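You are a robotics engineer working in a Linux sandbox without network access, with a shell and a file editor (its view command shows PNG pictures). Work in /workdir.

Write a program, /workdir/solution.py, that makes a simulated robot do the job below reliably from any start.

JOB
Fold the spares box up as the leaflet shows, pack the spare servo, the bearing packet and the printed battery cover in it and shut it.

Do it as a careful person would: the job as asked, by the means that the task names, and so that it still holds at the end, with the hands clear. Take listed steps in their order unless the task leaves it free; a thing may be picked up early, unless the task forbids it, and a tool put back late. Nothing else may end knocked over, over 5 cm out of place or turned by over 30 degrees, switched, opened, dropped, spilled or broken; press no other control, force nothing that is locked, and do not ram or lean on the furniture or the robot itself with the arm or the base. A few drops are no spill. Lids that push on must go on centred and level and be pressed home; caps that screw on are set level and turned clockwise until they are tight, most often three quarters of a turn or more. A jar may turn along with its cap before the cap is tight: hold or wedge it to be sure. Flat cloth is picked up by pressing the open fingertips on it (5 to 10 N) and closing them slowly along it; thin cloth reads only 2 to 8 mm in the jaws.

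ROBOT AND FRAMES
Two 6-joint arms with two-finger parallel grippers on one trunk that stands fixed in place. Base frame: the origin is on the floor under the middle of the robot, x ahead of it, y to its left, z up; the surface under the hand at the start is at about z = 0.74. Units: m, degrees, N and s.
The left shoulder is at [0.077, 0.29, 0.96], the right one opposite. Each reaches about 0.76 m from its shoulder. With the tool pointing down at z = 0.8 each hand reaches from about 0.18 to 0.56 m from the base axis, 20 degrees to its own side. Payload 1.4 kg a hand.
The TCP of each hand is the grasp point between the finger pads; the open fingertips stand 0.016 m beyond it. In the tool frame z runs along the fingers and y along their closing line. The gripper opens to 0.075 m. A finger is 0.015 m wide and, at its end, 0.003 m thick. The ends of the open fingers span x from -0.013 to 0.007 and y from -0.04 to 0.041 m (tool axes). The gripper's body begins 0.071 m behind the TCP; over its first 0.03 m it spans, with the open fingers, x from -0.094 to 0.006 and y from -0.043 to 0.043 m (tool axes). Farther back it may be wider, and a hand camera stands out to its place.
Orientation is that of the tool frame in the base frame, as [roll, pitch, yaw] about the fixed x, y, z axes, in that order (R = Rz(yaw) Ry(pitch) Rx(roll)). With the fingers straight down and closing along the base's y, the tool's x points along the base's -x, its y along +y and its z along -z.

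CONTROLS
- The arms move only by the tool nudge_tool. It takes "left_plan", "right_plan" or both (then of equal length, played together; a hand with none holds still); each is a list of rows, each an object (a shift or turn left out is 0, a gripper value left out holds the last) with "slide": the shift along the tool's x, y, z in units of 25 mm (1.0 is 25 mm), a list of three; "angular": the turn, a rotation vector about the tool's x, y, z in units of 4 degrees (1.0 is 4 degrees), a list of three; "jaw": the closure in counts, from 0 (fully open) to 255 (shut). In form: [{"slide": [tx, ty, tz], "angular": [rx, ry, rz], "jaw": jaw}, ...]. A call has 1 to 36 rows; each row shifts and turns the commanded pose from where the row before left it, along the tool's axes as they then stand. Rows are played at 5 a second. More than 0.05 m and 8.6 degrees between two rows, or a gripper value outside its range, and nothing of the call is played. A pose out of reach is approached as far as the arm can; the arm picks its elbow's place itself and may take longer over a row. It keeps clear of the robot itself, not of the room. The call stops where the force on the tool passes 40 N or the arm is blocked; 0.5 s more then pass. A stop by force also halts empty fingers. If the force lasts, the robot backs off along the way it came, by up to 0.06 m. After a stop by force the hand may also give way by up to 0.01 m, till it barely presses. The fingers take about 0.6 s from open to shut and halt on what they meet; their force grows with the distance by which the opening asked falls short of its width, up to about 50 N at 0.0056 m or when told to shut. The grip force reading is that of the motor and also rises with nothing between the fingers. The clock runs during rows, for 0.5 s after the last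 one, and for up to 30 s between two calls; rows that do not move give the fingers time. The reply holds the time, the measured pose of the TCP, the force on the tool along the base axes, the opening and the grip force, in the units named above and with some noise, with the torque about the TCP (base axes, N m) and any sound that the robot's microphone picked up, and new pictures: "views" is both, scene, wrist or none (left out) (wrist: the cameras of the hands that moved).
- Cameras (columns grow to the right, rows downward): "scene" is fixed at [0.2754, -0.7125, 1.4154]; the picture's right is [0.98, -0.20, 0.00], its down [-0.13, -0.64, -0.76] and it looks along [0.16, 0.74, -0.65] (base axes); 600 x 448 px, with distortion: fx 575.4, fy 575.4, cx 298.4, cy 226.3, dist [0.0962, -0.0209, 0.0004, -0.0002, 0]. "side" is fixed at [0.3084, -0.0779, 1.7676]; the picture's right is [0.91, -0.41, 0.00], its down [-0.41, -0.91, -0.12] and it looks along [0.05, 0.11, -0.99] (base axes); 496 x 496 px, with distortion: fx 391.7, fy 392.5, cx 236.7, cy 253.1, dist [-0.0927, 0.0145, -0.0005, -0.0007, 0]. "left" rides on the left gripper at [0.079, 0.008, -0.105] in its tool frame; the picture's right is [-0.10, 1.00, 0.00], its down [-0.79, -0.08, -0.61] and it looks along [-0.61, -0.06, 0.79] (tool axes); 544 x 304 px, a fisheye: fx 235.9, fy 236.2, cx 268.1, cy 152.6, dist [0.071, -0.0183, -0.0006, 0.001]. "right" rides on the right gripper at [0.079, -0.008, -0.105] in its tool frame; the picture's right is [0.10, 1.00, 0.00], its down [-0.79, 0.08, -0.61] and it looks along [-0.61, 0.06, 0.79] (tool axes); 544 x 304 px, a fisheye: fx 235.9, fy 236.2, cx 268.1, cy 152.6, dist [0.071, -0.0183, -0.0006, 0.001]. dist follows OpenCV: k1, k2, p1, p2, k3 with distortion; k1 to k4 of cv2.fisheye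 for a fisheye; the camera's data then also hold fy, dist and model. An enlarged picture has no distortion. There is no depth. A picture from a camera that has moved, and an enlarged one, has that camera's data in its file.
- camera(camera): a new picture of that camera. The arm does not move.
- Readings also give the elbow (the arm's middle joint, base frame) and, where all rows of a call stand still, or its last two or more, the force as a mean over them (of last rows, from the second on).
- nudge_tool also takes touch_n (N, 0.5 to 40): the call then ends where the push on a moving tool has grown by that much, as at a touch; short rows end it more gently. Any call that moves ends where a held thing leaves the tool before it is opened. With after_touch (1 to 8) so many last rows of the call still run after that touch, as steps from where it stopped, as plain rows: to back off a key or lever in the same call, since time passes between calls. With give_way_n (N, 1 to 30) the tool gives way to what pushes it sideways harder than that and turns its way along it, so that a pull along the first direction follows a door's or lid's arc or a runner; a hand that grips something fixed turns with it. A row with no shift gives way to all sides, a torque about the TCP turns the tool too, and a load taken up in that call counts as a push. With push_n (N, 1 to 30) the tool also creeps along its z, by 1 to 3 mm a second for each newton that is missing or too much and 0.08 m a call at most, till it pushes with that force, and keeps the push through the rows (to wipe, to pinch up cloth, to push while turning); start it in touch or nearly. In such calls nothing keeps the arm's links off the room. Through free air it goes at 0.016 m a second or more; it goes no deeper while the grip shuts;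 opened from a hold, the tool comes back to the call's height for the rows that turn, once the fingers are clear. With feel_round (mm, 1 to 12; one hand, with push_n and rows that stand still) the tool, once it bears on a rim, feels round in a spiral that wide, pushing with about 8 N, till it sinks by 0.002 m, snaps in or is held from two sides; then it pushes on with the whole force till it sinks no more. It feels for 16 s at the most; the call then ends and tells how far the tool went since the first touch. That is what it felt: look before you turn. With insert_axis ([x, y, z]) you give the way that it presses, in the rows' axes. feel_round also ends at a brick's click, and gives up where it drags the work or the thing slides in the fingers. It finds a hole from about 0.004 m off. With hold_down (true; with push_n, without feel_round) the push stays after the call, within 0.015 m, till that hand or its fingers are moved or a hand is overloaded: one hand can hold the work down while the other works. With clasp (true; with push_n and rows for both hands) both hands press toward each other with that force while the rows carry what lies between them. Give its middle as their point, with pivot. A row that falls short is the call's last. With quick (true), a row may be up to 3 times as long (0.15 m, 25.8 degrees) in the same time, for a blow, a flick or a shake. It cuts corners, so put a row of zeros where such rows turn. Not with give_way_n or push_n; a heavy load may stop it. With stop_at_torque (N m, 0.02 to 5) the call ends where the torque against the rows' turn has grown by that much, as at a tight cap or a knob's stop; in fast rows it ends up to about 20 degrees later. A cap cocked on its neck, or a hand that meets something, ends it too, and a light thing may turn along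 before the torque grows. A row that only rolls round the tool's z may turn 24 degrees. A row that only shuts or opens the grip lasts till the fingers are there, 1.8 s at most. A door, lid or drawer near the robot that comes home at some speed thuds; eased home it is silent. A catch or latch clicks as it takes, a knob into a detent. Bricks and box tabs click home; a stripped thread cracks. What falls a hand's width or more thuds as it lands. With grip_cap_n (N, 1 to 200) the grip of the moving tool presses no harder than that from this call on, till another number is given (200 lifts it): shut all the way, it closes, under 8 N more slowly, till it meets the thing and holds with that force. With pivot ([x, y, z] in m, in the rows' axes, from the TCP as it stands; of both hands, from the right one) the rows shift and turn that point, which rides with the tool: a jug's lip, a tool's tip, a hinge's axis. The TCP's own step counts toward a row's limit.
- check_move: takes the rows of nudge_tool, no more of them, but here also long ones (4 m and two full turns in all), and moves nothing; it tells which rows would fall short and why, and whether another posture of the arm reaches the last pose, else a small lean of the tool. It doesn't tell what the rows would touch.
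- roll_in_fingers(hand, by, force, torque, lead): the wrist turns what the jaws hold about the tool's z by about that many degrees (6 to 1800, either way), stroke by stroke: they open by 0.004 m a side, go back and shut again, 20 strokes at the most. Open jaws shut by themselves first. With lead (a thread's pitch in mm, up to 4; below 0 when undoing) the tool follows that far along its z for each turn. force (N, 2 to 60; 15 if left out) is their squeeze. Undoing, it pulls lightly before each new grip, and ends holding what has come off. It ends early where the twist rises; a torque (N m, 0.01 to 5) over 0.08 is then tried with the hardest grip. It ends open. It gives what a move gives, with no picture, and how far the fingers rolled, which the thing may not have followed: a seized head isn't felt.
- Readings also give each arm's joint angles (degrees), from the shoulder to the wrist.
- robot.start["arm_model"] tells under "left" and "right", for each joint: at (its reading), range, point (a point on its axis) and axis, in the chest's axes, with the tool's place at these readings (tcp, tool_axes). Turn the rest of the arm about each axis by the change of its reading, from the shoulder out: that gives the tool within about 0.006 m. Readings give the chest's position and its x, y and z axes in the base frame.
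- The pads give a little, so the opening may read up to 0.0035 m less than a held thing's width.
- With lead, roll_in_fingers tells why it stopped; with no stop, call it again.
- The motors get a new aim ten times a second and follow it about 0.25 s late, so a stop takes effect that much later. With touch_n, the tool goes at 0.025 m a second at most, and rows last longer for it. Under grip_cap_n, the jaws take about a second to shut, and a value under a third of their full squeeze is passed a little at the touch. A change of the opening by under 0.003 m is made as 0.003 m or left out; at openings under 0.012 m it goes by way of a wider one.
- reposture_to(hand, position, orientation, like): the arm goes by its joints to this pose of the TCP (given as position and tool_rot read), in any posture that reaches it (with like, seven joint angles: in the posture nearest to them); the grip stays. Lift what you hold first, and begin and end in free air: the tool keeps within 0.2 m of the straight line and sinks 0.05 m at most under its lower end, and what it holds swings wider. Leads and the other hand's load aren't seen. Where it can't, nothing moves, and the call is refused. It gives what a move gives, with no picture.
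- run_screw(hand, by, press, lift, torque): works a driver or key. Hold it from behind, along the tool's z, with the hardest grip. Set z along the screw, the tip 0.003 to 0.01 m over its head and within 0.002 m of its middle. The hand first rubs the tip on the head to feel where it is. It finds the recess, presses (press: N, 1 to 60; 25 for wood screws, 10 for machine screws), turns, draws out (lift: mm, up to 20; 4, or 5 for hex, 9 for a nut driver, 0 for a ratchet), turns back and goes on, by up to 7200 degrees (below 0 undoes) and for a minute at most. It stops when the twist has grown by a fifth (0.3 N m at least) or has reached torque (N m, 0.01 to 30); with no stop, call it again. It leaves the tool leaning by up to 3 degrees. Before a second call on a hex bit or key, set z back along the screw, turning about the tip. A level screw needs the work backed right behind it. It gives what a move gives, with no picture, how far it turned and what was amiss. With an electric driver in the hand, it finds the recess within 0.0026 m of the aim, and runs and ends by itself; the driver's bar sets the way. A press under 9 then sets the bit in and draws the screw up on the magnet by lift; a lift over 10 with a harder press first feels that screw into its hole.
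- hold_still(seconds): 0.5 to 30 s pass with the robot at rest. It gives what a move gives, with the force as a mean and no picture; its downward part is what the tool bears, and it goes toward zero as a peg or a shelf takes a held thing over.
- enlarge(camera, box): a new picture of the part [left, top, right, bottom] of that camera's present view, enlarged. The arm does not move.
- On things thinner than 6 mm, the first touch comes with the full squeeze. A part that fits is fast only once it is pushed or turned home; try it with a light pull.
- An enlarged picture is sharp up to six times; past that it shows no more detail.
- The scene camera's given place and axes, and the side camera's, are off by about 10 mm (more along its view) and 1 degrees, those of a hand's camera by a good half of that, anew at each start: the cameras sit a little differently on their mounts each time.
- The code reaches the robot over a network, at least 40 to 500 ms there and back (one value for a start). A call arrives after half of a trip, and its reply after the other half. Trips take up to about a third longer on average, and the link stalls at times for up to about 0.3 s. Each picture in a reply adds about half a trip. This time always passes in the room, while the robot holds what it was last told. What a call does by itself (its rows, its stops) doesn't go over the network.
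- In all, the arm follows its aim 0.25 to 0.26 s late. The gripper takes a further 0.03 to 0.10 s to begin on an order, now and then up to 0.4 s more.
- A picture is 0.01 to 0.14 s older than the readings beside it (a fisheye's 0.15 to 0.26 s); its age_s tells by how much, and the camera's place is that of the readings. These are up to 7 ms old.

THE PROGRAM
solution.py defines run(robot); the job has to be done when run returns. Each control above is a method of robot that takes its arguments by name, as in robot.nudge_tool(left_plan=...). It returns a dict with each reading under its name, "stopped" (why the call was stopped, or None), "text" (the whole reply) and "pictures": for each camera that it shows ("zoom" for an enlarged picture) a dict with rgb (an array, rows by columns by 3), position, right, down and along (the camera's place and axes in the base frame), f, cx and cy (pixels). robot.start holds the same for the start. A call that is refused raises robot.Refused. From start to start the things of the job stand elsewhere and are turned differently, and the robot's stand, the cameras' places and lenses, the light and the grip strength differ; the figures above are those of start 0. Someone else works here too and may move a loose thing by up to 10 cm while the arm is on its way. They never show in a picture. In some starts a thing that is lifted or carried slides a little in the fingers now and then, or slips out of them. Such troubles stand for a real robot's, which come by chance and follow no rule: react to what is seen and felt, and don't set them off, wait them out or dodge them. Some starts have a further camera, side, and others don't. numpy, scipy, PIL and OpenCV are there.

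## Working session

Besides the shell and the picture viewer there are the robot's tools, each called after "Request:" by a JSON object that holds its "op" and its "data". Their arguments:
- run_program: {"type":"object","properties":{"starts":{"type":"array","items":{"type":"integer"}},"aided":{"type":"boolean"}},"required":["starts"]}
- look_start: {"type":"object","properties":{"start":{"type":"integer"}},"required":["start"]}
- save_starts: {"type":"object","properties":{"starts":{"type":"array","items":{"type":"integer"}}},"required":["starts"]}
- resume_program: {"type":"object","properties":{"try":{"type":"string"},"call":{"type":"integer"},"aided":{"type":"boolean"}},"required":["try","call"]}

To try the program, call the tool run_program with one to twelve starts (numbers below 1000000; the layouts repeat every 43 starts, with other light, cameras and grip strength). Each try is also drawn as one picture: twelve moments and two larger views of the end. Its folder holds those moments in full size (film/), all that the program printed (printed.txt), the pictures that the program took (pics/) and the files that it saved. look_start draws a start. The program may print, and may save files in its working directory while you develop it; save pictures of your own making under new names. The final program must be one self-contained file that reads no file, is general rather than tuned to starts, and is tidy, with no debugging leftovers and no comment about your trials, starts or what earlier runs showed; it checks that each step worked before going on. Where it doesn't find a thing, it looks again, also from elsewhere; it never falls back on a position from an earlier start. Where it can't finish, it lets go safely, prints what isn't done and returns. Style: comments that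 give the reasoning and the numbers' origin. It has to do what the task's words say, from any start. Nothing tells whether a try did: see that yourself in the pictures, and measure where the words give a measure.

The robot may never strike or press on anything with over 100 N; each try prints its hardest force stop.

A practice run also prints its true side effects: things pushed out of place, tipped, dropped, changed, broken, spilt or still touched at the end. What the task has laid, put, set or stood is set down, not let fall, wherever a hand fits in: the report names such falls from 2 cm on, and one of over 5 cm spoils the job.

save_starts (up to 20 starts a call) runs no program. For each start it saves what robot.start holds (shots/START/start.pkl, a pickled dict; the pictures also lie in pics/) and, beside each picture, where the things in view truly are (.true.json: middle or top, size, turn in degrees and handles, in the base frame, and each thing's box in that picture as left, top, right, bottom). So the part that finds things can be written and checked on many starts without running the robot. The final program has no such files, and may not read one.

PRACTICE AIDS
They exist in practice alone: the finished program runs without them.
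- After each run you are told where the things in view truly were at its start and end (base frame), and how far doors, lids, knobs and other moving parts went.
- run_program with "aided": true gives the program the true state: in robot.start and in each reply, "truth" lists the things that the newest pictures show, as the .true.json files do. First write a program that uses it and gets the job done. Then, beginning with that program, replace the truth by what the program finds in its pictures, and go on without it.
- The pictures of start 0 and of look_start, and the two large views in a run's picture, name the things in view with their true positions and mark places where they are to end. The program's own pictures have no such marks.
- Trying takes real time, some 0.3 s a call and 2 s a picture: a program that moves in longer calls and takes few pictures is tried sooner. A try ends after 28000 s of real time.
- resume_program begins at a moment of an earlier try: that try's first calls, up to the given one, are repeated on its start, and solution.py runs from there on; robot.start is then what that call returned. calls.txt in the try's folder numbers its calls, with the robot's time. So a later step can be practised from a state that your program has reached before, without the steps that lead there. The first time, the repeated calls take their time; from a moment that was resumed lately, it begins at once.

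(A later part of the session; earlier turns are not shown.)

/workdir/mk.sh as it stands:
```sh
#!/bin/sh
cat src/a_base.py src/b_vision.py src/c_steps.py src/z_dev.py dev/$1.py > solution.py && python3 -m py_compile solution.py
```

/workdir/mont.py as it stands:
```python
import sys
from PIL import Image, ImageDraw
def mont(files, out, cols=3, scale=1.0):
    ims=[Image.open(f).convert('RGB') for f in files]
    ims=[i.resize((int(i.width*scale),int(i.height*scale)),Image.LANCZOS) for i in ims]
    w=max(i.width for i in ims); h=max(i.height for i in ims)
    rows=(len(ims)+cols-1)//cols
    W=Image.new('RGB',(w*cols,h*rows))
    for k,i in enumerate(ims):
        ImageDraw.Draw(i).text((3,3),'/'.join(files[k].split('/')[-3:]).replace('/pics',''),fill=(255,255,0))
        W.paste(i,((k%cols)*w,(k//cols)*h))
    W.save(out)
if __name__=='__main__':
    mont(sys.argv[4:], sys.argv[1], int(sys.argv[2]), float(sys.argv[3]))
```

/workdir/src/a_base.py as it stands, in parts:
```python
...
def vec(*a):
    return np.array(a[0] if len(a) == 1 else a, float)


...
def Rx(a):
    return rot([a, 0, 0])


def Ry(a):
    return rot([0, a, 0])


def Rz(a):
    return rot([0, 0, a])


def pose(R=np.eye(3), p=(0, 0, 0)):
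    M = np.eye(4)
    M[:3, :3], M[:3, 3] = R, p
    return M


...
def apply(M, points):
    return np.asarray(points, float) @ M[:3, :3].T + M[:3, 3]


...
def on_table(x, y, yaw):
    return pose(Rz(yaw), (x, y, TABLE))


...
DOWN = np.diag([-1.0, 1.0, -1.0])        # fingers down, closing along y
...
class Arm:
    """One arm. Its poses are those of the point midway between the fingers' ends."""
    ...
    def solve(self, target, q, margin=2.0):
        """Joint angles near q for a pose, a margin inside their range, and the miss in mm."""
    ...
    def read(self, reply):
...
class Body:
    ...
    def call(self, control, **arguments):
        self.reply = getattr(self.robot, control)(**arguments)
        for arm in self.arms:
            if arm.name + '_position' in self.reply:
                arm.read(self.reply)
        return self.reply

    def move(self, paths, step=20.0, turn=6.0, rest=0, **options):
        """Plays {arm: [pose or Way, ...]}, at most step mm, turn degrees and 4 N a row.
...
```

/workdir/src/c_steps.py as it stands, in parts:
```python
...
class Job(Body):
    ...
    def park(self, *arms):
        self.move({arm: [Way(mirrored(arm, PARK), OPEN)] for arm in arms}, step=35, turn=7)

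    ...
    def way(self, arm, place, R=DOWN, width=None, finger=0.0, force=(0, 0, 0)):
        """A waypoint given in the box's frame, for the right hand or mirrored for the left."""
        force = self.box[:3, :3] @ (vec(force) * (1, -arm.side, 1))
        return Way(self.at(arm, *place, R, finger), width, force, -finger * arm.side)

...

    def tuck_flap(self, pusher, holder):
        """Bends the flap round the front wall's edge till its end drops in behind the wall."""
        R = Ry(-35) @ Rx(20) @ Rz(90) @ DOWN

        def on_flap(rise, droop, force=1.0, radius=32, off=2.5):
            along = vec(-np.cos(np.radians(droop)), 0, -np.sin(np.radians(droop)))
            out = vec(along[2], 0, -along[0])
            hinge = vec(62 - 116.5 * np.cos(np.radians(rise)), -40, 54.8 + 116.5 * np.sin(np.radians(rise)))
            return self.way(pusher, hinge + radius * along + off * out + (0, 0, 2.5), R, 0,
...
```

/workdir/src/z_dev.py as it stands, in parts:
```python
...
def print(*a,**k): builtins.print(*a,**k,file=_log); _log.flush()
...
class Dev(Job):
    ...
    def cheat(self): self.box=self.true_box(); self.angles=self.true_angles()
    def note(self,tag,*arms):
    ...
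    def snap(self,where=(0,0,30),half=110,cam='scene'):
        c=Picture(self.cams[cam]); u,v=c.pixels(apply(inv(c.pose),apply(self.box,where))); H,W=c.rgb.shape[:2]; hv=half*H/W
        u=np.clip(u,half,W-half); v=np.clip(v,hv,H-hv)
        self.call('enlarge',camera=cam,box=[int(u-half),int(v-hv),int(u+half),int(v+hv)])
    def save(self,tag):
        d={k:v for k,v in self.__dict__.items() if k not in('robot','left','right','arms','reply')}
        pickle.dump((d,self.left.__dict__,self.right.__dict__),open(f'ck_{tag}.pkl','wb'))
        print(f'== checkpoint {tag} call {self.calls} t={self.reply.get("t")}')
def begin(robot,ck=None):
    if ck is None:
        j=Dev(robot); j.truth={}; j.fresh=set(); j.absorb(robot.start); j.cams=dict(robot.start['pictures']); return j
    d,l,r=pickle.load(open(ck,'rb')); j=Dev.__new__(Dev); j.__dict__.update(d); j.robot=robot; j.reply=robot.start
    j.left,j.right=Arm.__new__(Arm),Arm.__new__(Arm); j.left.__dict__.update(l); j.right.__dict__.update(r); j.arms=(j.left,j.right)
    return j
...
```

```bash
cd /workdir && sed -i 's/cut -c1-${1:-260} $x\/log.txt/sed -e "s\/ [LR]w?\\?=9[45]\/\/g" -e "s\/ z0 t0\/\/" -e "s\/  *\/ \/g" -e "s\/\\.\\([] ]\\)\/\\1\/g" -e "s\/-0\\([] ]\\)\/0\\1\/g" $x\/log.txt | cut -c1-${1:-260}/' lg && cat lg && ./lg 230; python3 mont.py /tmp/a.png 3 0.8 $(ls runs/045*/pics/*zoom.png | tail -5)
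```

```text
#!/bin/sh
d=$(ls -d runs/* | tail -1); n=${d%%_*}; for x in ${n}_*; do echo "# $x"; sed -e "s/ [LR]w?\?=9[45]//g" -e "s/ z0 t0//" -e "s/  */ /g" -e "s/\.\([] ]\)/\1/g" -e "s/-0\([] ]\)/0\1/g" $x/log.txt | cut -c1-${1:-260}; done
# runs/045_start6
258 held bk=30 | dbox[0 0 0] | L[-64.6 -40.7 43.4] lag[-1 1 3 0 0 0] w0 g0 F[-3 1 1]
261 chain bk=75 lid=5 | dbox[-3.8 14.1 5.9] | R[ 96.9 -65 142 ] lag[ 2 1 5 0 -1 0] w0 g30 F[ 8 1 0] | L[-65.5 -48.7 43.6] lag[-2 1 2 0 0 0] w0 g0 F[0 0 1]
262 rise 80 bk=90 lid=14 | dbox[-3.8 14.1 5.9] | R[ 46.7 -59 150.8] lag[ 3 0 4 0 -1 0] w0 g29 F[ 5 0 0] | L[-65.4 -48.5 43.7] lag[-2 1 2 0 0 0] w0 g0 F[-2 2 1]
263 rise 65 bk=90 lid=29 | dbox[-3.8 14.1 5.9] | R[ 23.2 -56.7 138.9] lag[ 3 0 4 0 -1 0] w0 g30 F[ 3 0 0] | L[-65.5 -48.6 43.7] lag[-2 1 2 0 0 0] w0 g0 F[-2 2 1]
264 rise 50 bk=90 lid=45 | dbox[-3.8 14.1 5.9] | R[ 3.6 -54.2 121.5] lag[ 5 -1 4 0 -1 0] w0 g29 F[ 2 0 1] | L[-65.5 -48.6 43.7] lag[-2 1 2 0 0 0] w0 g0 F[-2 2 0]
265 rise 36 bk=90 lid=59 | dbox[-3.8 14.1 5.9] | R[-11 -53.9 103.5] lag[ 5 1 6 1 -1 0] w0 g29 F[ 5 1 -1] | L[-65.4 -48.7 43.7] lag[-2 1 2 0 0 0] w0 g0 F[-1 1 1]
267 lifted bk=90 lid=59 | dbox[-3.8 14.1 5.9] | R[-11.2 -54 103.3] lag[ 5 1 6 1 -1 0] w0 g29 F[ 4 0 0] | L[-74.2 -43.8 39.4] lag[-1 -3 7 0 0 0] w0 g0 F[ 1 0 -1]
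268 let bk=90 lid=59 | dbox[-2.8 16 4 ] | R[-10.8 -56.2 103.4] lag[ 5 1 6 1 -1 0] w0 g30 F[ 3 -1 0]
269 rise 20 bk=90 lid=74 | dbox[-2.8 16 4 ] | R[-25 -55.6 82.4] lag[ 7 1 6 1 -1 0] w0 g30 F[ 3 0 0]
270 rise 2 bk=90 lid=89 | dbox[-2.8 16 4 ] | R[-32.8 -56 57.1] lag[ 8 2 3 0 -2 0] w0 g30 F[ 1 -2 2]
== checkpoint down call 270 t=675.5
272 on flap bk=90 lid=88 fl=6 | dbox[0 0 0] | L[-86.2 41.3 60.4] lag[0 -1 1 0 0 0] w0 g0 F[-1 1 3]
273 moved bk=90 lid=88 fl=6 | dbox[0 0 0] | R[ 52.1 -41.8 66.4] lag[ 2 -3 2 0 0 0] w0 g29 F[0 -1 1]
274 braced bk=90 lid=88 fl=6 | dbox[ 0 0 -0.3] | R[ 46.9 -42.3 54.7] lag[ 7 -2 3 0 -1 0] w0 g30 F[ 2 0 13]
275 2 18 bk=90 lid=87 fl=27 | dbox[-1 0 -0.3] | L[-82.9 41.7 51.1] lag[-2 -2 3 0 1 -1] w0 g0 F[-1 0 6]
276 3.5 35 bk=91 lid=86 fl=39 Rbe=117 | dbox[-1 0 -0.3] | L[-79.3 42.3 47.2] lag[-2 -3 1 0 1 0] w0 g0 F[-5 1 8]
277 6 50 bk=91 lid=86 fl=44 Rbe=122 | dbox[ 0 0 -0.3] | L[-77.6 43.2 46.6] lag[ 1 -4 0 0 1 0] w0 g0 F[-10 2 9]
278 10 60 bk=91 lid=85 fl=45 Rbe=121 | dbox[ 0 0 -0.8] | L[-75.9 42.8 47.5] lag[ 5 -4 4 -1 -1 0] w0 g0 F[-7 0 3]
280 15 66 bk=91 Lbe=97 lid=87 fl=28 Rbe=97 | dbox[ 3 2 -2.9] | L[-65.8 39.5 59.9] lag[-5 -5 -1 -1 1 -1] w0 g1 F[-2 0 0]
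281 20 68 bk=91 Lbe=97 lid=87 fl=19 Rbe=97 | dbox[ 3 2 -2.9] | L[-49.8 31.7 79.7] lag[-17 3 -11 2 4 -2] w0 g0 F[0 -1 -1]
283 25 70 bk=91 Lbe?=97 lid=88 fl=19 Rbe=97 | dbox[ 3 2 -2.9] | L[-44.2 31.8 90.8] lag[-18 3 -14 2 4 -2] w0 g0 F[ 1 -2 -2]
284 25 78 bk=91 Lbe?=97 lid=88 fl=19 Rbe=97 | dbox[ 3 2 -2.9] | L[-37.5 31.7 92.3] lag[-20 3 -17 2 5 -2] w0 g0 F[-1 0 2]
285 25 85 bk=91 Lbe?=97 lid=88 fl=19 Rbe=97 | dbox[ 3 2 -2.9] | L[-32.2 30.4 91.7] lag[-22 5 -17 2 5 -2] w0 g0 F[-1 1 1]
286 18 85 bk=91 Lbe?=97 lid=88 fl=19 Rbe=97 | dbox[ 2 2 -2.9] | L[-36.5 32.6 76.5] lag[-22 2 -15 2 5 -2] w0 g0 F[0 1 2]
288 12 85 bk=91 Lbe?=97 lid=88 fl=18 Rbe=97 | dbox[ 2 2 -2.9] | L[-40.1 32.5 64.3] lag[-21 2 -14 2 5 -2] w0 g0 F[0 0 1]
289 free bk=91 Lbe?=97 lid=88 fl=13 Rbe=97 | dbox[ 2 2 -2.9] | L[-44.2 27.5 95.8] lag[-1 -2 4 0 0 0] w0 g0 F[-1 2 1]
290 pressed bk=90 Lbe?=97 lid=89 fl=-1 | dbox[ 1 2 -2.9] | L[-45.3 26.2 58.9] lag[ 1 0 -1 0 0 0] w0 g0 F[-4 1 15]
291 B off bk=89 Lbe?=97 lid=90 fl=-2 | dbox[ 1 1 -4] | L[-44.9 26 59.1] lag[0 0 -1 0 0 0] w0 g0 F[-1 1 12]
292 A off bk=86 Lbe?=97 lid=69 fl=8 | dbox[-2.9 4 -5.1] | L[-39.8 24.5 110.4] lag[-2 -2 0 0 0 0] w0 g0 F[0 -1 -2]
295 end bk?=86 Lbe?=97 lid?=69 fl=10 | dbox[-2.9 4 -5.1]
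```

```bash
cd /workdir
cat > dev/k2.py <<'EOF'
import pickle,sys
exec(open('src/a_base.py').read())
st=pickle.load(open('shots/6/start.pkl','rb')); A=Arm('right',st); print(A.range.T)
np.set_printoptions(precision=0,suppress=True,linewidth=200)
def grip(beta,phi,c,r=28):
    H=vec(62-116.5*np.cos(np.radians(beta)),0,54.8+116.5*np.sin(np.radians(beta)))
    g=phi-beta
    F=pose(Ry(-g),H)   # local -x = towards the flap's end
    return F@pose(Rz(c)@Rx(90)@DOWN,(-r,-64,0))
for x,y,yaw in ((375,0,0),(375,-50,0),(375,30,0),(400,0,-20),(400,0,-40)):
  for c in (0,10,20,30):
    q=vec(40,20,90,70,20,40); out=[]
    for phi in (0,25,50,75,102):
        M=on_table(x,y,yaw)@grip(25,phi,c)
        q,e=A.solve(M,q); q,e=A.solve(M,q); out.append(f'{q[3:]}{e:.0f}')
    print(x,y,yaw,c,*out,q[:3],'cam z',apply(M,(79,0,-121))[2].round()-740)
EOF
python3 dev/k2.py
```

```text
[[-148.  -88.    2.  -88.    2. -118.]
 [ 173.  118.  175.   88.  178.  118.]]
375 0 0 0 [-86.  10.  97.]7 [-86.  10.  73.]6 [-86.  10.  49.]6 [-86.  10.  24.]6 [-86.  11.  -3.]7 [ 11.  46. 147.] cam z 0.0
375 0 0 10 [-86.   4.  99.]11 [-86.   4.  75.]6 [-23.   5.   6.]0 [-28.   9. -14.]0 [-44.  14. -29.]0 [ 13.  33. 144.] cam z 21.0
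375 0 0 20 [ 86.   4. -39.]21 [ 86.   6. -60.]7 [ 58.  10. -55.]0 [ 21.  15. -45.]0 [-10.  22. -46.]0 [ 15.  25. 137.] cam z 45.0
375 0 0 30 [ 86.   6. -38.]36 [ 86.  12. -56.]18 [ 79.  17. -68.]0 [ 41.  23. -56.]0 [  7.  31. -53.]0 [ 19.  23. 130.] cam z 69.0
375 -50 0 0 [-86.   4.  93.]7 [-86.   4.  69.]7 [-86.   4.  45.]7 [-86.   4.  20.]6 [-86.   4.  -8.]6 [  1.  46. 150.] cam z 0.0
375 -50 0 10 [ 86.   5. -45.]13 [ 86.   7. -67.]6 [ 77.   8. -82.]0 [ 46.   9. -76.]0 [ 11.  10. -73.]0 [  3.  31. 134.] cam z 21.0
375 -50 0 20 [ 86.  10. -42.]28 [ 86.  13. -62.]15 [ 84.  16. -82.]0 [ 53.  17. -76.]0 [ 19.  20. -73.]0 [  6.  27. 131.] cam z 45.0
375 -50 0 30 [ 86.  13. -41.]43 [ 86.  19. -59.]25 [ 86.  23. -78.]3 [ 59.  25. -75.]0 [ 24.  29. -70.]0 [ 10.  23. 128.] cam z 69.0
375 30 0 0 [-86.  15.  99.]9 [-86.  15.  75.]9 [-86.  16.  51.]8 [-86.  16.  26.]8 [-86.  16.  -1.]9 [ 17.  46. 145.] cam z 0.0
375 30 0 10 [-86.   6. 102.]11 [-86.   6.  78.]3 [-62.   9.  37.]0 [-52.  13.   6.]0 [-59.  19. -17.]0 [ 18.  36. 144.] cam z 21.0
375 30 0 20 [ 86.   4. -34.]21 [ 86.   4. -57.]5 [ 27.   8. -26.]0 [  1.  16. -27.]0 [-23.  25. -35.]0 [ 21.  27. 138.] cam z 45.0
375 30 0 30 [ 86.   4. -35.]31 [ 86.   9. -53.]14 [ 68.  15. -55.]0 [ 30.  23. -44.]0 [ -1.  33. -44.]0 [ 24.  24. 130.] cam z 69.0
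400 0 -20 0 [-86.  33.  98.]25 [-86.  34.  74.]23 [-86.  35.  50.]23 [-86.  36.  26.]23 [-86.  37.  -0.]23 [ 20.  38. 156.] cam z 0.0
400 0 -20 10 [-86.  22.  98.]24 [-86.  24.  74.]15 [-86.  27.  50.]8 [-86.  33.  26.]4 [-86.  40.  -1.]4 [ 21.  37. 157.] cam z 21.0
400 0 -20 20 [-86.  13.  99.]25 [-86.  15.  76.]8 [-70.  20.  43.]0 [-57.  29.  13.]0 [-60.  42.  -9.]0 [ 23.  25. 154.] cam z 45.0
400 0 -20 30 [-86.   5. 100.]27 [-86.   6.  79.]2 [-24.  15.  15.]0 [-22.  29.  -3.]0 [-32.  46. -17.]0 [ 25.  18. 147.] cam z 69.0
400 0 -40 0 [-86.  73. 108.]40 [-86.  74.  83.]38 [-86.  76.  59.]36 [-86.  78.  36.]34 [-86.  81.  10.]34 [ 42.  30. 163.] cam z 0.0
400 0 -40 10 [-86.  53. 102.]42 [-86.  55.  79.]32 [-86.  60.  56.]24 [-86.  68.  34.]18 [-86.  78.  10.]15 [ 41.  31. 163.] cam z 21.0
400 0 -40 20 [-86.  38.  98.]42 [-86.  41.  77.]25 [-86.  49.  55.]11 [-86.  60.  33.]0 [-79.  76.   9.]0 [ 40.  27. 162.] cam z 45.0
400 0 -40 30 [-86.  26.  97.]42 [-86.  30.  76.]17 [-81.  39.  53.]0 [-60.  53.  26.]0 [-51.  74.   6.]0 [ 39.  16. 155.] cam z 69.0
```

View /tmp/a.png

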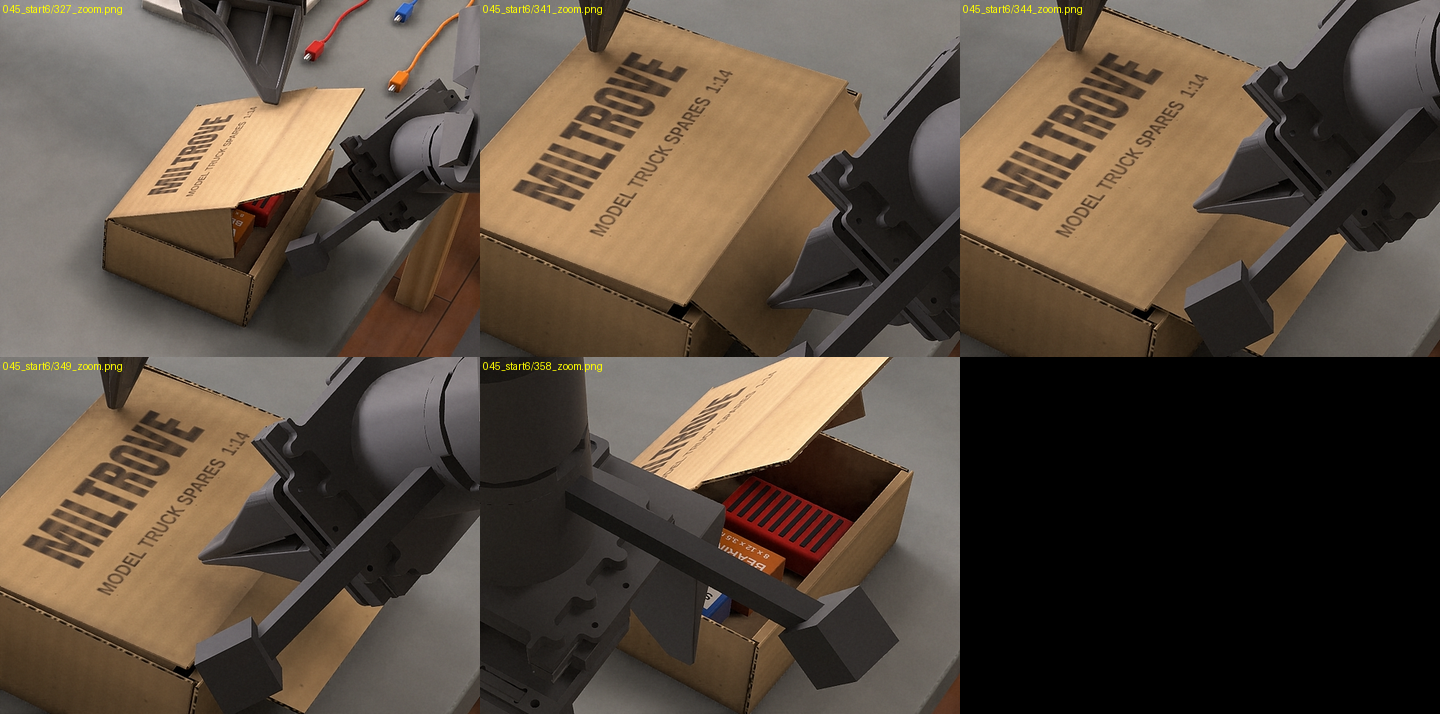

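```bash
cd /workdir && cat > dev/k3.py <<'EOF'
exec(open('dev/k2.py').read().split('for x,y,yaw')[0])
for x,y in ((400,0),(440,0),(480,0),(440,-50),(440,50),(400,60)):
  for yaw in (20,0,-15,-30,-45):
    line=f'{x} {y} {yaw:4d}: '
    for c in (18,28):
      for b0 in (25,8):
        q=vec(20,20,130,0,30,-30); worst=0; qs=[]
        for beta,phi in ((25,102),(25,75),(25,50),((25+b0)/2,25),(b0,0)):
            M=on_table(x,y,yaw)@grip(beta,phi,c)
            q,e=A.solve(M,q); q,e=A.solve(M,q); worst=max(worst,e); qs.append(q)
        qs=vec(qs); line+=f' | c{c} b{b0} miss {worst:3.0f} j4 {qs[:,3].min():4.0f}..{qs[:,3].max():3.0f} j5>{qs[:,4].min():3.0f}'
    print(line)
EOF
python3 dev/k3.py
```

```text
[[-148.  -88.    2.  -88.    2. -118.]
 [ 173.  118.  175.   88.  178.  118.]]
400 0   20:  | c18 b25 miss  47 j4   76.. 86 j5> 14 | c18 b8 miss  39 j4   76.. 86 j5> 19 | c28 b25 miss  65 j4   67.. 86 j5> 16 | c28 b8 miss  54 j4   67.. 86 j5> 23
400 0    0:  | c18 b25 miss  20 j4   -9.. 86 j5>  4 | c18 b8 miss  10 j4   -9.. 86 j5>  4 | c28 b25 miss  34 j4   10.. 86 j5>  5 | c28 b8 miss  22 j4   10.. 86 j5> 10
400 0  -15:  | c18 b25 miss  21 j4  -86..-51 j5>  9 | c18 b8 miss  12 j4  -86..-51 j5> 10 | c28 b25 miss  24 j4  -86.. -5 j5>  4 | c28 b8 miss  10 j4  -86.. -5 j5>  4
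400 0  -30:  | c18 b25 miss  34 j4  -86..-79 j5> 26 | c18 b8 miss  28 j4  -86..-79 j5> 28 | c28 b25 miss  34 j4  -86..-50 j5> 17 | c28 b8 miss  21 j4  -86..-50 j5> 18
400 0  -45:  | c18 b25 miss  46 j4  -86..-85 j5> 49 | c18 b8 miss  42 j4  -86..-85 j5> 50 | c28 b25 miss  46 j4  -86..-58 j5> 35 | c28 b8 miss  35 j4  -86..-58 j5> 37
440 0   20:  | c18 b25 miss  52 j4   86.. 86 j5> 13 | c18 b8 miss  46 j4   86.. 86 j5> 18 | c28 b25 miss  71 j4   77.. 86 j5> 14 | c28 b8 miss  62 j4   77.. 86 j5> 22
440 0    0:  | c18 b25 miss  21 j4    1.. 86 j5>  4 | c18 b8 miss  13 j4    1.. 86 j5>  5 | c28 b25 miss  37 j4   18.. 86 j5>  4 | c28 b8 miss  27 j4   18.. 86 j5> 10
440 0  -15:  | c18 b25 miss  18 j4  -86..-41 j5>  9 | c18 b8 miss   9 j4  -86..-41 j5>  9 | c28 b25 miss  24 j4  -86.. 10 j5>  4 | c28 b8 miss  11 j4  -86.. 10 j5>  4
440 0  -30:  | c18 b25 miss  28 j4  -86..-71 j5> 26 | c18 b8 miss  22 j4  -86..-71 j5> 27 | c28 b25 miss  30 j4  -86..-43 j5> 16 | c28 b8 miss  16 j4  -86..-43 j5> 17
440 0  -45:  | c18 b25 miss  40 j4  -86..-79 j5> 47 | c18 b8 miss  35 j4  -86..-79 j5> 48 | c28 b25 miss  40 j4  -86..-53 j5> 34 | c28 b8 miss  29 j4  -86..-53 j5> 36
480 0   20:  | c18 b25 miss  57 j4   86.. 86 j5> 10 | c18 b8 miss  52 j4   86.. 86 j5> 16 | c28 b25 miss  76 j4   86.. 86 j5> 11 | c28 b8 miss  69 j4   86.. 86 j5> 19
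480 0    0:  | c18 b25 miss  23 j4   11.. 86 j5>  4 | c18 b8 miss  15 j4   11.. 86 j5>  4 | c28 b25 miss  40 j4   27.. 86 j5>  4 | c28 b8 miss  31 j4   27.. 86 j5>  9
480 0  -15:  | c18 b25 miss  16 j4  -86..-32 j5>  8 | c18 b8 miss   7 j4  -86..-32 j5>  8 | c28 b25 miss  30 j4  -14.. 86 j5>  4 | c28 b8 miss  14 j4  -14.. 86 j5>  4
480 0  -30:  | c18 b25 miss  24 j4  -86..-63 j5> 25 | c18 b8 miss  16 j4  -86..-63 j5> 26 | c28 b25 miss  26 j4  -86..-36 j5> 16 | c28 b8 miss  12 j4  -86..-36 j5> 17
480 0  -45:  | c18 b25 miss  34 j4  -86..-73 j5> 45 | c18 b8 miss  28 j4  -86..-73 j5> 46 | c28 b25 miss  34 j4  -86..-49 j5> 33 | c28 b8 miss  22 j4  -86..-49 j5> 35
440 -50   20:  | c18 b25 miss  61 j4   86.. 86 j5> 18 | c18 b8 miss  53 j4   86.. 86 j5> 23 | c28 b25 miss  80 j4   86.. 86 j5> 20 | c28 b8 miss  68 j4   86.. 86 j5> 27
440 -50    0:  | c18 b25 miss  29 j4   29.. 86 j5>  7 | c18 b8 miss  21 j4   29.. 86 j5> 11 | c28 b25 miss  46 j4   34.. 86 j5> 10 | c28 b8 miss  34 j4   34.. 86 j5> 16
440 -50  -15:  | c18 b25 miss  17 j4  -86.. -9 j5>  4 | c18 b8 miss   8 j4  -86.. -9 j5>  4 | c28 b25 miss  28 j4  -10.. 86 j5>  4 | c28 b8 miss  13 j4  -10.. 86 j5>  4
440 -50  -30:  | c18 b25 miss  26 j4  -86..-68 j5> 17 | c18 b8 miss  19 j4  -86..-68 j5> 18 | c28 b25 miss  28 j4  -86..-34 j5>  8 | c28 b8 miss  14 j4  -86..-34 j5>  9
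440 -50  -45:  | c18 b25 miss  40 j4  -86..-83 j5> 36 | c18 b8 miss  35 j4  -86..-83 j5> 37 | c28 b25 miss  39 j4  -86..-55 j5> 25 | c28 b8 miss  28 j4  -86..-55 j5> 27
440 50   20:  | c18 b25 miss  44 j4   73.. 86 j5>  7 | c18 b8 miss  38 j4   73.. 86 j5> 12 | c28 b25 miss  63 j4   68.. 86 j5>  9 | c28 b8 miss  55 j4   68.. 86 j5> 16
440 50    0:  | c18 b25 miss  22 j4  -18.. 86 j5>  4 | c18 b8 miss  12 j4  -18.. 86 j5>  4 | c28 b25 miss  31 j4    6.. 86 j5>  4 | c28 b8 miss  19 j4    6.. 86 j5>  4
440 50  -15:  | c18 b25 miss  19 j4  -86..-51 j5> 16 | c18 b8 miss  11 j4  -86..-51 j5> 17 | c28 b25 miss  23 j4  -86..-17 j5>  7 | c28 b8 miss   9 j4  -86..-17 j5>  8
440 50  -30:  | c18 b25 miss  28 j4  -86..-69 j5> 34 | c18 b8 miss  22 j4  -86..-69 j5> 35 | c28 b25 miss  30 j4  -86..-44 j5> 24 | c28 b8 miss  17 j4  -86..-44 j5> 25
440 50  -45:  | c18 b25 miss  38 j4  -86..-73 j5> 57 | c18 b8 miss  32 j4  -86..-73 j5> 58 | c28 b25 miss  38 j4  -86..-50 j5> 43 | c28 b8 miss  27 j4  -86..-50 j5> 45
400 60   20:  | c18 b25 miss  38 j4   55.. 86 j5>  7 | c18 b8 miss  31 j4   55.. 86 j5> 12 | c28 b25 miss  56 j4   54.. 86 j5>  9 | c28 b8 miss  47 j4   54.. 86 j5> 16
400 60    0:  | c18 b25 miss  16 j4  -86.. -9 j5>  4 | c18 b8 miss   6 j4  -86.. -9 j5>  4 | c28 b25 miss  28 j4   -5.. 86 j5>  4 | c28 b8 miss  14 j4   -5.. 86 j5>  4
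400 60  -15:  | c18 b25 miss  23 j4  -86..-61 j5> 19 | c18 b8 miss  15 j4  -86..-61 j5> 20 | c28 b25 miss  26 j4  -86..-28 j5> 10 | c28 b8 miss  11 j4  -86..-28 j5> 11
400 60  -30:  | c18 b25 miss  34 j4  -86..-75 j5> 38 | c18 b8 miss  28 j4  -86..-75 j5> 39 | c28 b25 miss  34 j4  -86..-49 j5> 27 | c28 b8 miss  22 j4  -86..-49 j5> 28
400 60  -45:  | c18 b25 miss  43 j4  -86..-76 j5> 63 | c18 b8 miss  38 j4  -86..-76 j5> 64 | c28 b25 miss  44 j4  -86..-53 j5> 47 | c28 b8 miss  33 j4  -86..-53 j5> 49
```

```bash
cd /workdir
python3 - <<'EOF'
s=open('src/c_steps.py').read()
a=s.index("    def tuck_flap")
s=s[:a]+'''    def on_lid(self, arm, rise, force=2.0, radius=86, v=-40):
        c, s = np.cos(np.radians(rise)), np.sin(np.radians(rise))
        off = 2.5 + 4.5 * s
        R = Rz(15) @ Rx(np.interp(rise, (0, 40), (40, 60))) @ DOWN
        return self.way(arm, (62 - radius * c + off * s, v, 54.8 + radius * s + off * c), R, 0, force=(0, 0, -force))

    def bend_flap(self, pusher, holder):
        R = Ry(-35) @ Rx(20) @ Rz(90) @ DOWN
        self.move({holder: [self.on_lid(holder, 2, 6)]})
        self.move({pusher: [self.way(pusher, p, R, 0) for p in ((-85, -100, 120), (-90, -30, 75))]}, step=25, turn=7)
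        self.move({pusher: [self.way(pusher, (-90, -30, 60), R), self.way(pusher, (-88, -30, 50), R, force=(1, 0, -4)),
                            self.way(pusher, (-83, -30, 42), R, force=(2.5, 0, -5))]}, step=3, rest=1)
        self.note('bent', pusher)
        self.move({pusher: [self.way(pusher, p, R) for p in ((-92, -30, 52), (-112, -30, 65), (-115, -30, 100))]}, step=8)
        self.note('bent off', pusher)
        self.move({holder: [self.on_lid(holder, a, 1) for a in (10, 25, 40)]}, step=10)
        self.note('lid free', holder)

    def tuck_flap(self, pusher, holder):
        S = Rx(25) @ Rz(90) @ DOWN
        self.move({holder: [self.way(holder, p, S) for p in ((60, -50, 140), (105, -10, 80), (100, 10, 10))]}, step=20, turn=7)
        self.move({holder: [self.way(holder, (84, 10, 6), S)]}, step=3, rest=1)
        self.note('behind', holder)
        self.move({holder: [self.way(holder, (84, 10, 1), S), self.way(holder, (84, 10, 0), S, force=(0, 0, -15))]}, step=3)
        self.note('post', holder)

        def on_end(angle, push=1.0, back=0.0, drop=0.0):
            c, s = np.cos(np.radians(angle)), np.sin(np.radians(angle))
            chord = np.sqrt(116.5 ** 2 + 46.5 ** 2 + 2 * 116.5 * 46.5 * c)
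            slope = np.radians(np.interp(angle, (16, 65, 107), (20, 15, 8)))
            along = vec(np.cos(slope), 0, -np.sin(slope))
            R = Ry(-np.interp(angle, (35, 107), (5, 35))) @ Rx(20) @ Rz(90) @ DOWN
            end = vec(62, 0, 54.8 - drop) - (chord + back) * along
            return self.way(pusher, end + 13 * R[:, 2] + 4.5 * R[:, 1], R, 0, force=along * push * 156 * chord / (116.5 * 46.5 * s))

        self.move({pusher: [on_end(16, 0, 22), on_end(16, 0, 5)]}, step=10)
        self.note('at end', pusher)
        self.snap((-40, 0, 70), 80)
        for angle in (38, 50, 65, 80, 95, 107):
            self.move({pusher: [on_end(angle)]}, step=3, rest=1)
            self.note(f'end {angle}', pusher)
        self.snap((-40, 0, 70), 80)
        self.move({pusher: [on_end(107, drop=11)]}, step=3, rest=1)
        self.note('dropped', pusher)
        self.move({pusher: [on_end(107, 0, drop=11)]}, rest=1)
        self.note('relaxed', pusher)
        self.snap((-40, 0, 70), 80)
        self.move({holder: [self.way(holder, p, S) for p in ((84, 10, 3), (100, 0, 25), (100, -30, 110))]}, step=10)
        self.note('no post', pusher)
        self.move({holder: [self.on_lid(holder, 55, 0), self.on_lid(holder, 38, 0)]}, step=15, turn=7)
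        for rise, force in ((28, 1), (20, 4), (12, 5)):
            self.move({holder: [self.on_lid(holder, rise, force)]}, step=4, rest=1)
            self.note(f'lid {rise}', holder, pusher)
        self.snap((-40, 0, 70), 80)
        self.move({pusher: [pusher.aim @ pose(p=(0, 0, -d)) for d in (15, 50)]}, step=5)
        self.note('out', holder)
        self.move({holder: [self.on_lid(holder, 5, 6), self.on_lid(holder, 0, 9)]}, step=4, rest=2)
        self.note('shut', holder)
        self.rise(holder, pusher, height=120)
        self.note('off', holder)
'''
open('src/c_steps.py','w').write(s)
EOF
cat > dev/x13.py <<'EOF'
def experiment(robot):
    j=begin(robot,'/workdir/runs/045_start6/ck_down.pkl'); L,R=j.arms; j.quiet='fr in top Lbe Lfe Ls Rbe Rfe Rs'.split()
    j.cheat(); j.bend_flap(L,R); j.save('bent')
    j.cheat(); j.tuck_flap(L,R); j.park(L,R); j.call('hold_still',seconds=10); j.snap((0,0,30),90); j.note('end')
EOF
./mk.sh x13
```

```text
(no output)
```

Request:
{"op": "resume_program", "data": {"try": "045_start6", "call": 270, "aided": true}}

```text
start 6: the program ran to its end; ended at 748 s after 32 calls; force stops 0; side effects: none; picture: runs/046_start6/film.png
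truly, at the start (base frame, m): spares box middle [0.373, 0.037, 0.741], turned -91.0 degrees; spare servo middle [0.334, 0.242, 0.75], turned -49.0 degrees; spares box inside top [0.374, 0.037, 0.742], turned -91.0 degrees; bearing packet middle [0.511, 0.222, 0.749], turned 95.0 degrees; printed battery cover middle [0.392, -0.167, 0.749], turned 151.0 degrees; spares box right front ear middle [0.281, -0.074, 0.741], turned to -0.0 degrees (shut 90.0, open 0.0); spares box left side middle [0.375, 0.15, 0.741], turned to -0.0 degrees (shut 90.0, open 0.0); spares box left front ear middle [0.286, 0.152, 0.741], turned to -0.0 degrees (shut 90.0, open 0.0); spares box right side middle [0.37, -0.076, 0.741], turned to -0.0 degrees (shut 90.0, open 0.0); spares box front wall middle [0.284, 0.039, 0.741], turned to -0.0 degrees (shut 90.0, open 0.0); spares box wall top middle [0.254, 0.04, 0.741], turned to -0.0 degrees (shut 90.0, open 0.0); spares box inner wall middle [0.225, 0.04, 0.741], turned to -0.0 degrees (shut 90.0, open 0.0); spares box left back ear middle [0.464, 0.148, 0.741], turned to 0.0 degrees (shut 90.0, open 0.0); white tray middle [0.465, 0.405, 0.758], turned -90.0 degrees; spares box right back ear middle [0.459, -0.077, 0.741], turned to 0.0 degrees (shut 90.0, open 0.0); orange plug middle [0.345, -0.262, 0.746], turned -90.0 degrees
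truly, at the end (base frame, m): spares box middle [0.373, 0.035, 0.741], turned -93.0 degrees; spare servo middle [0.377, 0.083, 0.752], turned -4.0 degrees; spares box inside top [0.374, 0.035, 0.742], turned -93.0 degrees; bearing packet middle [0.375, 0.039, 0.751], turned -4.0 degrees; printed battery cover middle [0.362, -0.01, 0.751], turned 86.0 degrees; orange plug middle [0.345, -0.262, 0.746], turned -90.0 degrees; yellow plug middle [0.3, -0.382, 0.746], turned -90.0 degrees; spares box left lid wing middle [0.389, 0.115, 0.824], turned to 94.2 degrees (shut 90.0, open 0.0); red plug middle [0.435, -0.262, 0.746], turned -90.0 degrees; blue plug middle [0.39, -0.382, 0.746], turned -90.0 degrees; spares box left side middle [0.377, 0.121, 0.768], turned to 91.0 degrees (shut 90.0, open 0.0); spares box left front ear middle [0.316, 0.095, 0.767], turned to 89.6 degrees (shut 90.0, open 0.0); spares box lid flap middle [0.354, 0.036, 0.9], turned to -32.0 degrees (shut 90.0, open 0.0); spares box right lid wing middle [0.38, -0.046, 0.824], turned to 94.1 degrees (shut 90.0, open 0.0); white tray middle [0.465, 0.405, 0.758], turned -90.0 degrees; spares box wall top middle [0.313, 0.038, 0.795], turned to 89.8 degrees (shut 90.0, open 0.0)
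truly, parts that move: spares box right front ear turns from 90 (shut) to 0 (open) degrees: -0 at the start, -0 to -0 on the way, -0 at the end; spares box left side turns from 90 (shut) to 0 (open) degrees: -0 at the start, -0 to 91.2 on the way, 91 at the end; spares box left front ear turns from 90 (shut) to 0 (open) degrees: -0 at the start, -0 to 89.6 on the way, 89.6 at the end; spares box right side turns from 90 (shut) to 0 (open) degrees: -0 at the start, -0 to 89.3 on the way, 89.3 at the end; spares box front wall turns from 90 (shut) to 0 (open) degrees: -0 at the start, -0 to 90.7 on the way, 89.5 at the end; spares box wall top turns from 90 (shut) to 0 (open) degrees: -0 at the start, -0 to 89.8 on the way, 89.8 at the end; spares box inner wall turns from 90 (shut) to 0 (open) degrees: -0 at the start, -0 to -0 on the way, -0 at the end; spares box left back ear turns from 90 (shut) to 0 (open) degrees: 0 at the start, 0 to 126.6 on the way, 90.1 at the end
```

```bash
cd /workdir && ./lg 230; python3 mont.py /tmp/a.png 3 0.7 $(ls runs/046*/pics/*zoom.png | tail -5)
```

```text
# runs/046_start6
273 bent bk=91 Lbe=127 lid=86 fl=43 Rbe=122 | dbox[ 1.1 10 0.3] | L[-84.9 23.9 41.6] lag[ 0 -3 0 0 0 0] w0 g0 F[-6 3 13]
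274 bent off bk=90 lid=88 fl=12 | dbox[ 1.1 10 0.3] | L[-116.5 20.4 99.3] lag[0 0 1 1 0 0] w0 g0 F[ 1 0 -2]
275 lid free bk=85 lid=62 fl=14 | dbox[ 1.1 10 0.3] | R[ -4.7 -51.2 107.7] lag[ 2 1 6 1 0 0] w0 g30 F[-5 0 0]
== checkpoint bent call 275 t=687.2
277 behind bk=82 lid=53 fl=14 | dbox[-7 2.1 -2.1] | R[90.6 12.2 4.9] lag[0 -1 1 0 0 0] w0 g30 F[ 4 2 -2]
278 post bk=82 lid=53 fl=14 | dbox[-7 2.1 -2.1] | R[88.9 10.9 -1 ] lag[ 2 0 1 0 0 0] w0 g30 F[ 3 2 17]
 NOTE 279 None ['left hand out of reach, approached as far as the arm can: row 5 (row 5: the arm would meet the other arm; short by 0.004 m and 5.0 degrees)']
279 at end bk=82 lid=53 fl=14 | dbox[-7 2.1 -2.1] | L[-107.4 -1.7 100.4] lag[0 0 0 0 0 0] w0 g0 F[0 2 0]
 NOTE 281 None ['left hand out of reach, approached as far as the arm can: row 1 (row 1: the arm would meet the other arm; short by 0.007 m and 1.0 degrees)']
281 end 38 bk=82 lid=53 fl=14 | dbox[-7 2.1 -2.1] | L[-107.3 -1.7 100.5] lag[0 0 0 0 0 0] w0 g0 F[-1 1 0]
 NOTE 282 None ['left hand out of reach, approached as far as the arm can: row 1 (row 1: the arm would meet the other arm; short by 0.008 m and 0.0 degrees)']
282 end 50 bk=82 lid=53 fl=14 | dbox[-7 2.1 -2.1] | L[-107.2 -1.7 100.5] lag[0 0 0 0 0 0] w0 g0 F[-1 1 0]
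 NOTE 283 None ['left hand out of reach, approached as far as the arm can: row 1 (row 1: the arm would meet the other arm; short by 0.007 m and 1.0 degrees)']
283 end 65 bk=82 lid=53 fl=14 | dbox[-7 2.1 -2.1] | L[-107.1 -1.7 100.5] lag[0 0 0 0 0 0] w0 g0 F[-1 1 0]
284 end 80 bk=82 lid=51 fl=22 | dbox[-8 2.1 -2.4] | L[-44 -4.7 72.8] lag[-14 -5 -2 -1 3 -2] w0 g0 F[-2 1 2]
285 end 95 bk=82 lid=49 fl=38 | dbox[-8 2.1 -2.4] | L[-36.3 -4.2 65.8] lag[-11 -5 -3 -1 2 -2] w0 g0 F[-2 1 3]
286 end 107 bk=81 lid=50 fl=48 | dbox[-9 2.1 -2.4] | L[-29.1 -3.1 59.3] lag[-7 -6 -2 -1 2 -1] w0 g0 F[-3 1 3]
288 dropped bk=81 lid=50 fl=61 | dbox[-9 2.1 -2.4] | L[-28.1 -4 48.4] lag[-8 -5 -2 -1 2 -1] w0 g0 F[-1 0 2]
289 relaxed bk=81 lid=51 fl=63 | dbox[-9 2.1 -2.4] | L[-34.3 -6.2 43.8] lag[-2 -3 3 -1 1 0] w0 g0 F[0 0 1]
291 no post bk=81 lid=52 fl=61 | dbox[-7 2.1 -3.2] | L[-36.7 -6.5 43.4] lag[-2 -3 3 -1 1 0] w0 g0 F[-1 -1 1]
293 lid 28 bk=83 lid=56 fl=52 | dbox[-6 2.1 -3.2] | R[ 8.4 -38.5 112.3] lag[-12 -4 -13 -3 2 1] w0 g30 F[ 3 -1 2] | L[-38.4 -6.5 42.8] lag[-1 -3 4 -1 1 0] w0 g0 F[-1 0 3]
294 lid 20 bk=83 lid=56 fl=52 | dbox[-6 2.1 -3.2] | R[ 15.2 -35.3 104.3] lag[-24 -8 -16 -4 5 1] w0 g29 F[7 1 6] | L[-38.6 -6.5 42.9] lag[-1 -3 4 -1 1 0] w0 g0 F[-2 1 4]
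295 lid 12 bk=83 lid=56 fl=52 | dbox[-6 2.1 -3.2] | R[ 22.3 -33.2 97.1] lag[-35 -10 -21 -4 8 1] w0 g29 F[7 0 8] | L[-38.7 -6.5 42.9] lag[-1 -3 4 -1 1 0] w0 g0 F[-2 1 3]
297 out bk=89 lid=66 fl=-15 | dbox[-13 3.2 -6.1] | R[ 13 -41.5 81.7] lag[-17 -2 -6 0 5 1] w0 g29 F[ 2 0 3]
298 shut bk=90 lid=91 fl=-67 | dbox[-13 3.2 -7.2] | R[ 5.6 -45 52.7] lag[-11 1 5 1 4 0] w0 g30 F[ 2 0 7]
299 off bk=84 lid=58 fl=-32 | dbox[-14 2.2 -7.2] | R[ -4.5 -44.5 118.7] lag[0 1 1 1 0 0] w0 g30 F[ 3 1 -2]
302 end bk?=84 lid?=58 fl=-32 | dbox[-14 1.2 -7.2]
```

```bash
cd /workdir
python3 - <<'EOF'
s=open('src/c_steps.py').read()
a=s.index("    def bend_flap")
s=s[:a]+'''    def tuck_flap(self, pusher, holder):
        R = Ry(-45) @ Rx(12) @ Rz(90) @ DOWN
        S = Rx(35) @ Rz(90) @ DOWN

        def on_flap(rise, droop, width=12, force=None, back=0.0):
            lid = 116.5 * vec(-np.cos(np.radians(rise)), 0, np.sin(np.radians(rise)))
            along = vec(-np.cos(np.radians(droop)), 0, -np.sin(np.radians(droop)))
            if force is None:
                arms = vec([a[[2, 0]] * (1, -1) for a in (38 * along, lid + 38 * along)])
                push = np.linalg.solve(arms, (-156, -165 * (1 - rise / 40)))
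                force = (push[0], 0, push[1])
            place = vec(62, 0, 54.8 + 3) + lid + 33.5 * along + 1.5 * vec(along[2], 0, -along[0]) - back * R[:, 2]
            return self.way(pusher, place, R, width, -width / 2, force)

        free = (0, 0, 0)
        self.move({pusher: [self.way(pusher, (-100, -100, 120), R, 12), on_flap(1, 0, 12, free, 45), on_flap(1, 0, 12, free, 15)]}, step=20, turn=7)
        self.move({pusher: [on_flap(1, 0, 12, free)]}, step=3)
        self.note('on flap', pusher)
        self.move({holder: [pose(p=(0, 0, 25)) @ holder.aim] + [self.way(holder, p, S) for p in ((70, -40, 100), (112, 0, 70), (106, 15, 10))]}, step=15, turn=7)
        self.move({holder: [self.way(holder, (90, 15, 5), S)]}, step=3, rest=1)
        self.note('behind', holder)
        self.move({holder: [self.way(holder, (90, 15, 1), S), self.way(holder, (90, 15, 0), S, force=(0, 0, -15))]}, step=3)
        self.note('post', holder, pusher)
        self.snap((0, 0, 50), 110)
        for args in ((2, 18, 12, (3, 0, -4)), (5, 33, 12, (6, 0, -2)), (11, 45, 12), (18, 55, 12), (24, 65, 6), (27, 75, 0), (26, 83, 0), (19, 85, 0)):
            self.move({pusher: [on_flap(*args)]}, step=3, rest=1)
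            self.note(f'{args[:2]}', pusher)
            if args[0] in (5, 18, 19): self.snap((-50, 0, 60), 60)
        self.move({pusher: [on_flap(19, 85, 0, free, 8), on_flap(19, 85, 0, free, 50)]}, step=5)
        self.note('free', pusher)
        T = Rx(20) @ Rz(90) @ DOWN
        self.move({holder: [self.way(holder, p, S) for p in ((90, 15, 3), (108, 5, 25), (108, -70, 110))]}, step=12)
        self.note('no post')
        self.move({pusher: [self.way(pusher, p, Ry(-20) @ T) for p in ((-60, 0, 135), (-30, 0, 115))]}, step=15)
        self.move({pusher: [self.way(pusher, (-32, 0, 90), Ry(-20) @ T), self.way(pusher, (-38, 0, 70), Ry(-20) @ T, force=(0, 0, -3)),
                            self.way(pusher, (-39, 0, 57), Ry(-20) @ T, force=(0, 0, -8))]}, step=4, rest=2)
        self.note('shut', pusher)
        self.rise(pusher, height=120)
        self.note('off', pusher)
'''
open('src/c_steps.py','w').write(s)
EOF
cat > dev/x13.py <<'EOF'
def experiment(robot):
    j=begin(robot,'/workdir/runs/045_start6/ck_down.pkl'); L,R=j.arms; j.quiet='fr in top Lbe Lfe Ls Rbe Rfe Rs'.split()
    j.cheat(); j.tuck_flap(L,R); j.park(L,R); j.call('hold_still',seconds=10); j.snap((0,0,30),90); j.note('end')
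EOF
./mk.sh x13
```

```text
(no output)
```

Request:
{"op": "resume_program", "data": {"try": "045_start6", "call": 270, "aided": true}}

```text
start 6: the program ran to its end; ended at 732 s after 25 calls; force stops 0; side effects: none; picture: runs/047_start6/film.png
truly, at the start (base frame, m): spares box middle [0.373, 0.037, 0.741], turned -91.0 degrees; spare servo middle [0.334, 0.242, 0.75], turned -49.0 degrees; spares box inside top [0.374, 0.037, 0.742], turned -91.0 degrees; bearing packet middle [0.511, 0.222, 0.749], turned 95.0 degrees; printed battery cover middle [0.392, -0.167, 0.749], turned 151.0 degrees; spares box right front ear middle [0.281, -0.074, 0.741], turned to -0.0 degrees (shut 90.0, open 0.0); spares box left side middle [0.375, 0.15, 0.741], turned to -0.0 degrees (shut 90.0, open 0.0); spares box left front ear middle [0.286, 0.152, 0.741], turned to -0.0 degrees (shut 90.0, open 0.0); spares box right side middle [0.37, -0.076, 0.741], turned to -0.0 degrees (shut 90.0, open 0.0); spares box front wall middle [0.284, 0.039, 0.741], turned to -0.0 degrees (shut 90.0, open 0.0); spares box wall top middle [0.254, 0.04, 0.741], turned to -0.0 degrees (shut 90.0, open 0.0); spares box inner wall middle [0.225, 0.04, 0.741], turned to -0.0 degrees (shut 90.0, open 0.0); spares box left back ear middle [0.464, 0.148, 0.741], turned to 0.0 degrees (shut 90.0, open 0.0); white tray middle [0.465, 0.405, 0.758], turned -90.0 degrees; spares box right back ear middle [0.459, -0.077, 0.741], turned to 0.0 degrees (shut 90.0, open 0.0); orange plug middle [0.345, -0.262, 0.746], turned -90.0 degrees
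truly, at the end (base frame, m): spares box middle [0.447, 0.026, 0.741], turned -88.0 degrees; spare servo middle [0.447, 0.074, 0.752], turned 2.0 degrees; spares box inside top [0.449, 0.026, 0.742], turned -88.0 degrees; bearing packet middle [0.448, 0.03, 0.751], turned 1.0 degrees; printed battery cover middle [0.449, -0.017, 0.751], turned 92.0 degrees; orange plug middle [0.345, -0.262, 0.746], turned -90.0 degrees; yellow plug middle [0.3, -0.382, 0.746], turned -90.0 degrees; red plug middle [0.435, -0.262, 0.746], turned -90.0 degrees; blue plug middle [0.39, -0.382, 0.746], turned -90.0 degrees; spares box left lid wing middle [0.456, 0.108, 0.823], turned to 94.2 degrees (shut 90.0, open 0.0); spares box left front ear middle [0.385, 0.08, 0.767], turned to 89.6 degrees (shut 90.0, open 0.0); spares box left side middle [0.444, 0.112, 0.768], turned to 91.1 degrees (shut 90.0, open 0.0); white tray middle [0.465, 0.405, 0.758], turned -90.0 degrees; spares box lid flap middle [0.417, 0.025, 0.893], turned to 0.5 degrees (shut 90.0, open 0.0); spares box right lid wing middle [0.462, -0.054, 0.823], turned to 94.5 degrees (shut 90.0, open 0.0); spares box wall top middle [0.387, 0.024, 0.795], turned to 89.7 degrees (shut 90.0, open 0.0)
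truly, parts that move: spares box right front ear turns from 90 (shut) to 0 (open) degrees: -0 at the start, -0 to 90.7 on the way, 89.6 at the end; spares box left side turns from 90 (shut) to 0 (open) degrees: -0 at the start, -0 to 91.2 on the way, 91.1 at the end; spares box left front ear turns from 90 (shut) to 0 (open) degrees: -0 at the start, -0 to 90.1 on the way, 89.6 at the end; spares box right side turns from 90 (shut) to 0 (open) degrees: -0 at the start, -0 to 89.2 on the way, 89.2 at the end; spares box front wall turns from 90 (shut) to 0 (open) degrees: -0 at the start, -0 to 90.5 on the way, 89.5 at the end; spares box wall top turns from 90 (shut) to 0 (open) degrees: -0 at the start, -0 to 89.8 on the way, 89.7 at the end; spares box inner wall turns from 90 (shut) to 0 (open) degrees: -0 at the start, -0 to -0 on the way, -0 at the end; spares box left back ear turns from 90 (shut) to 0 (open) degrees: 0 at the start, 0 to 0 on the way, 0 at the end
```

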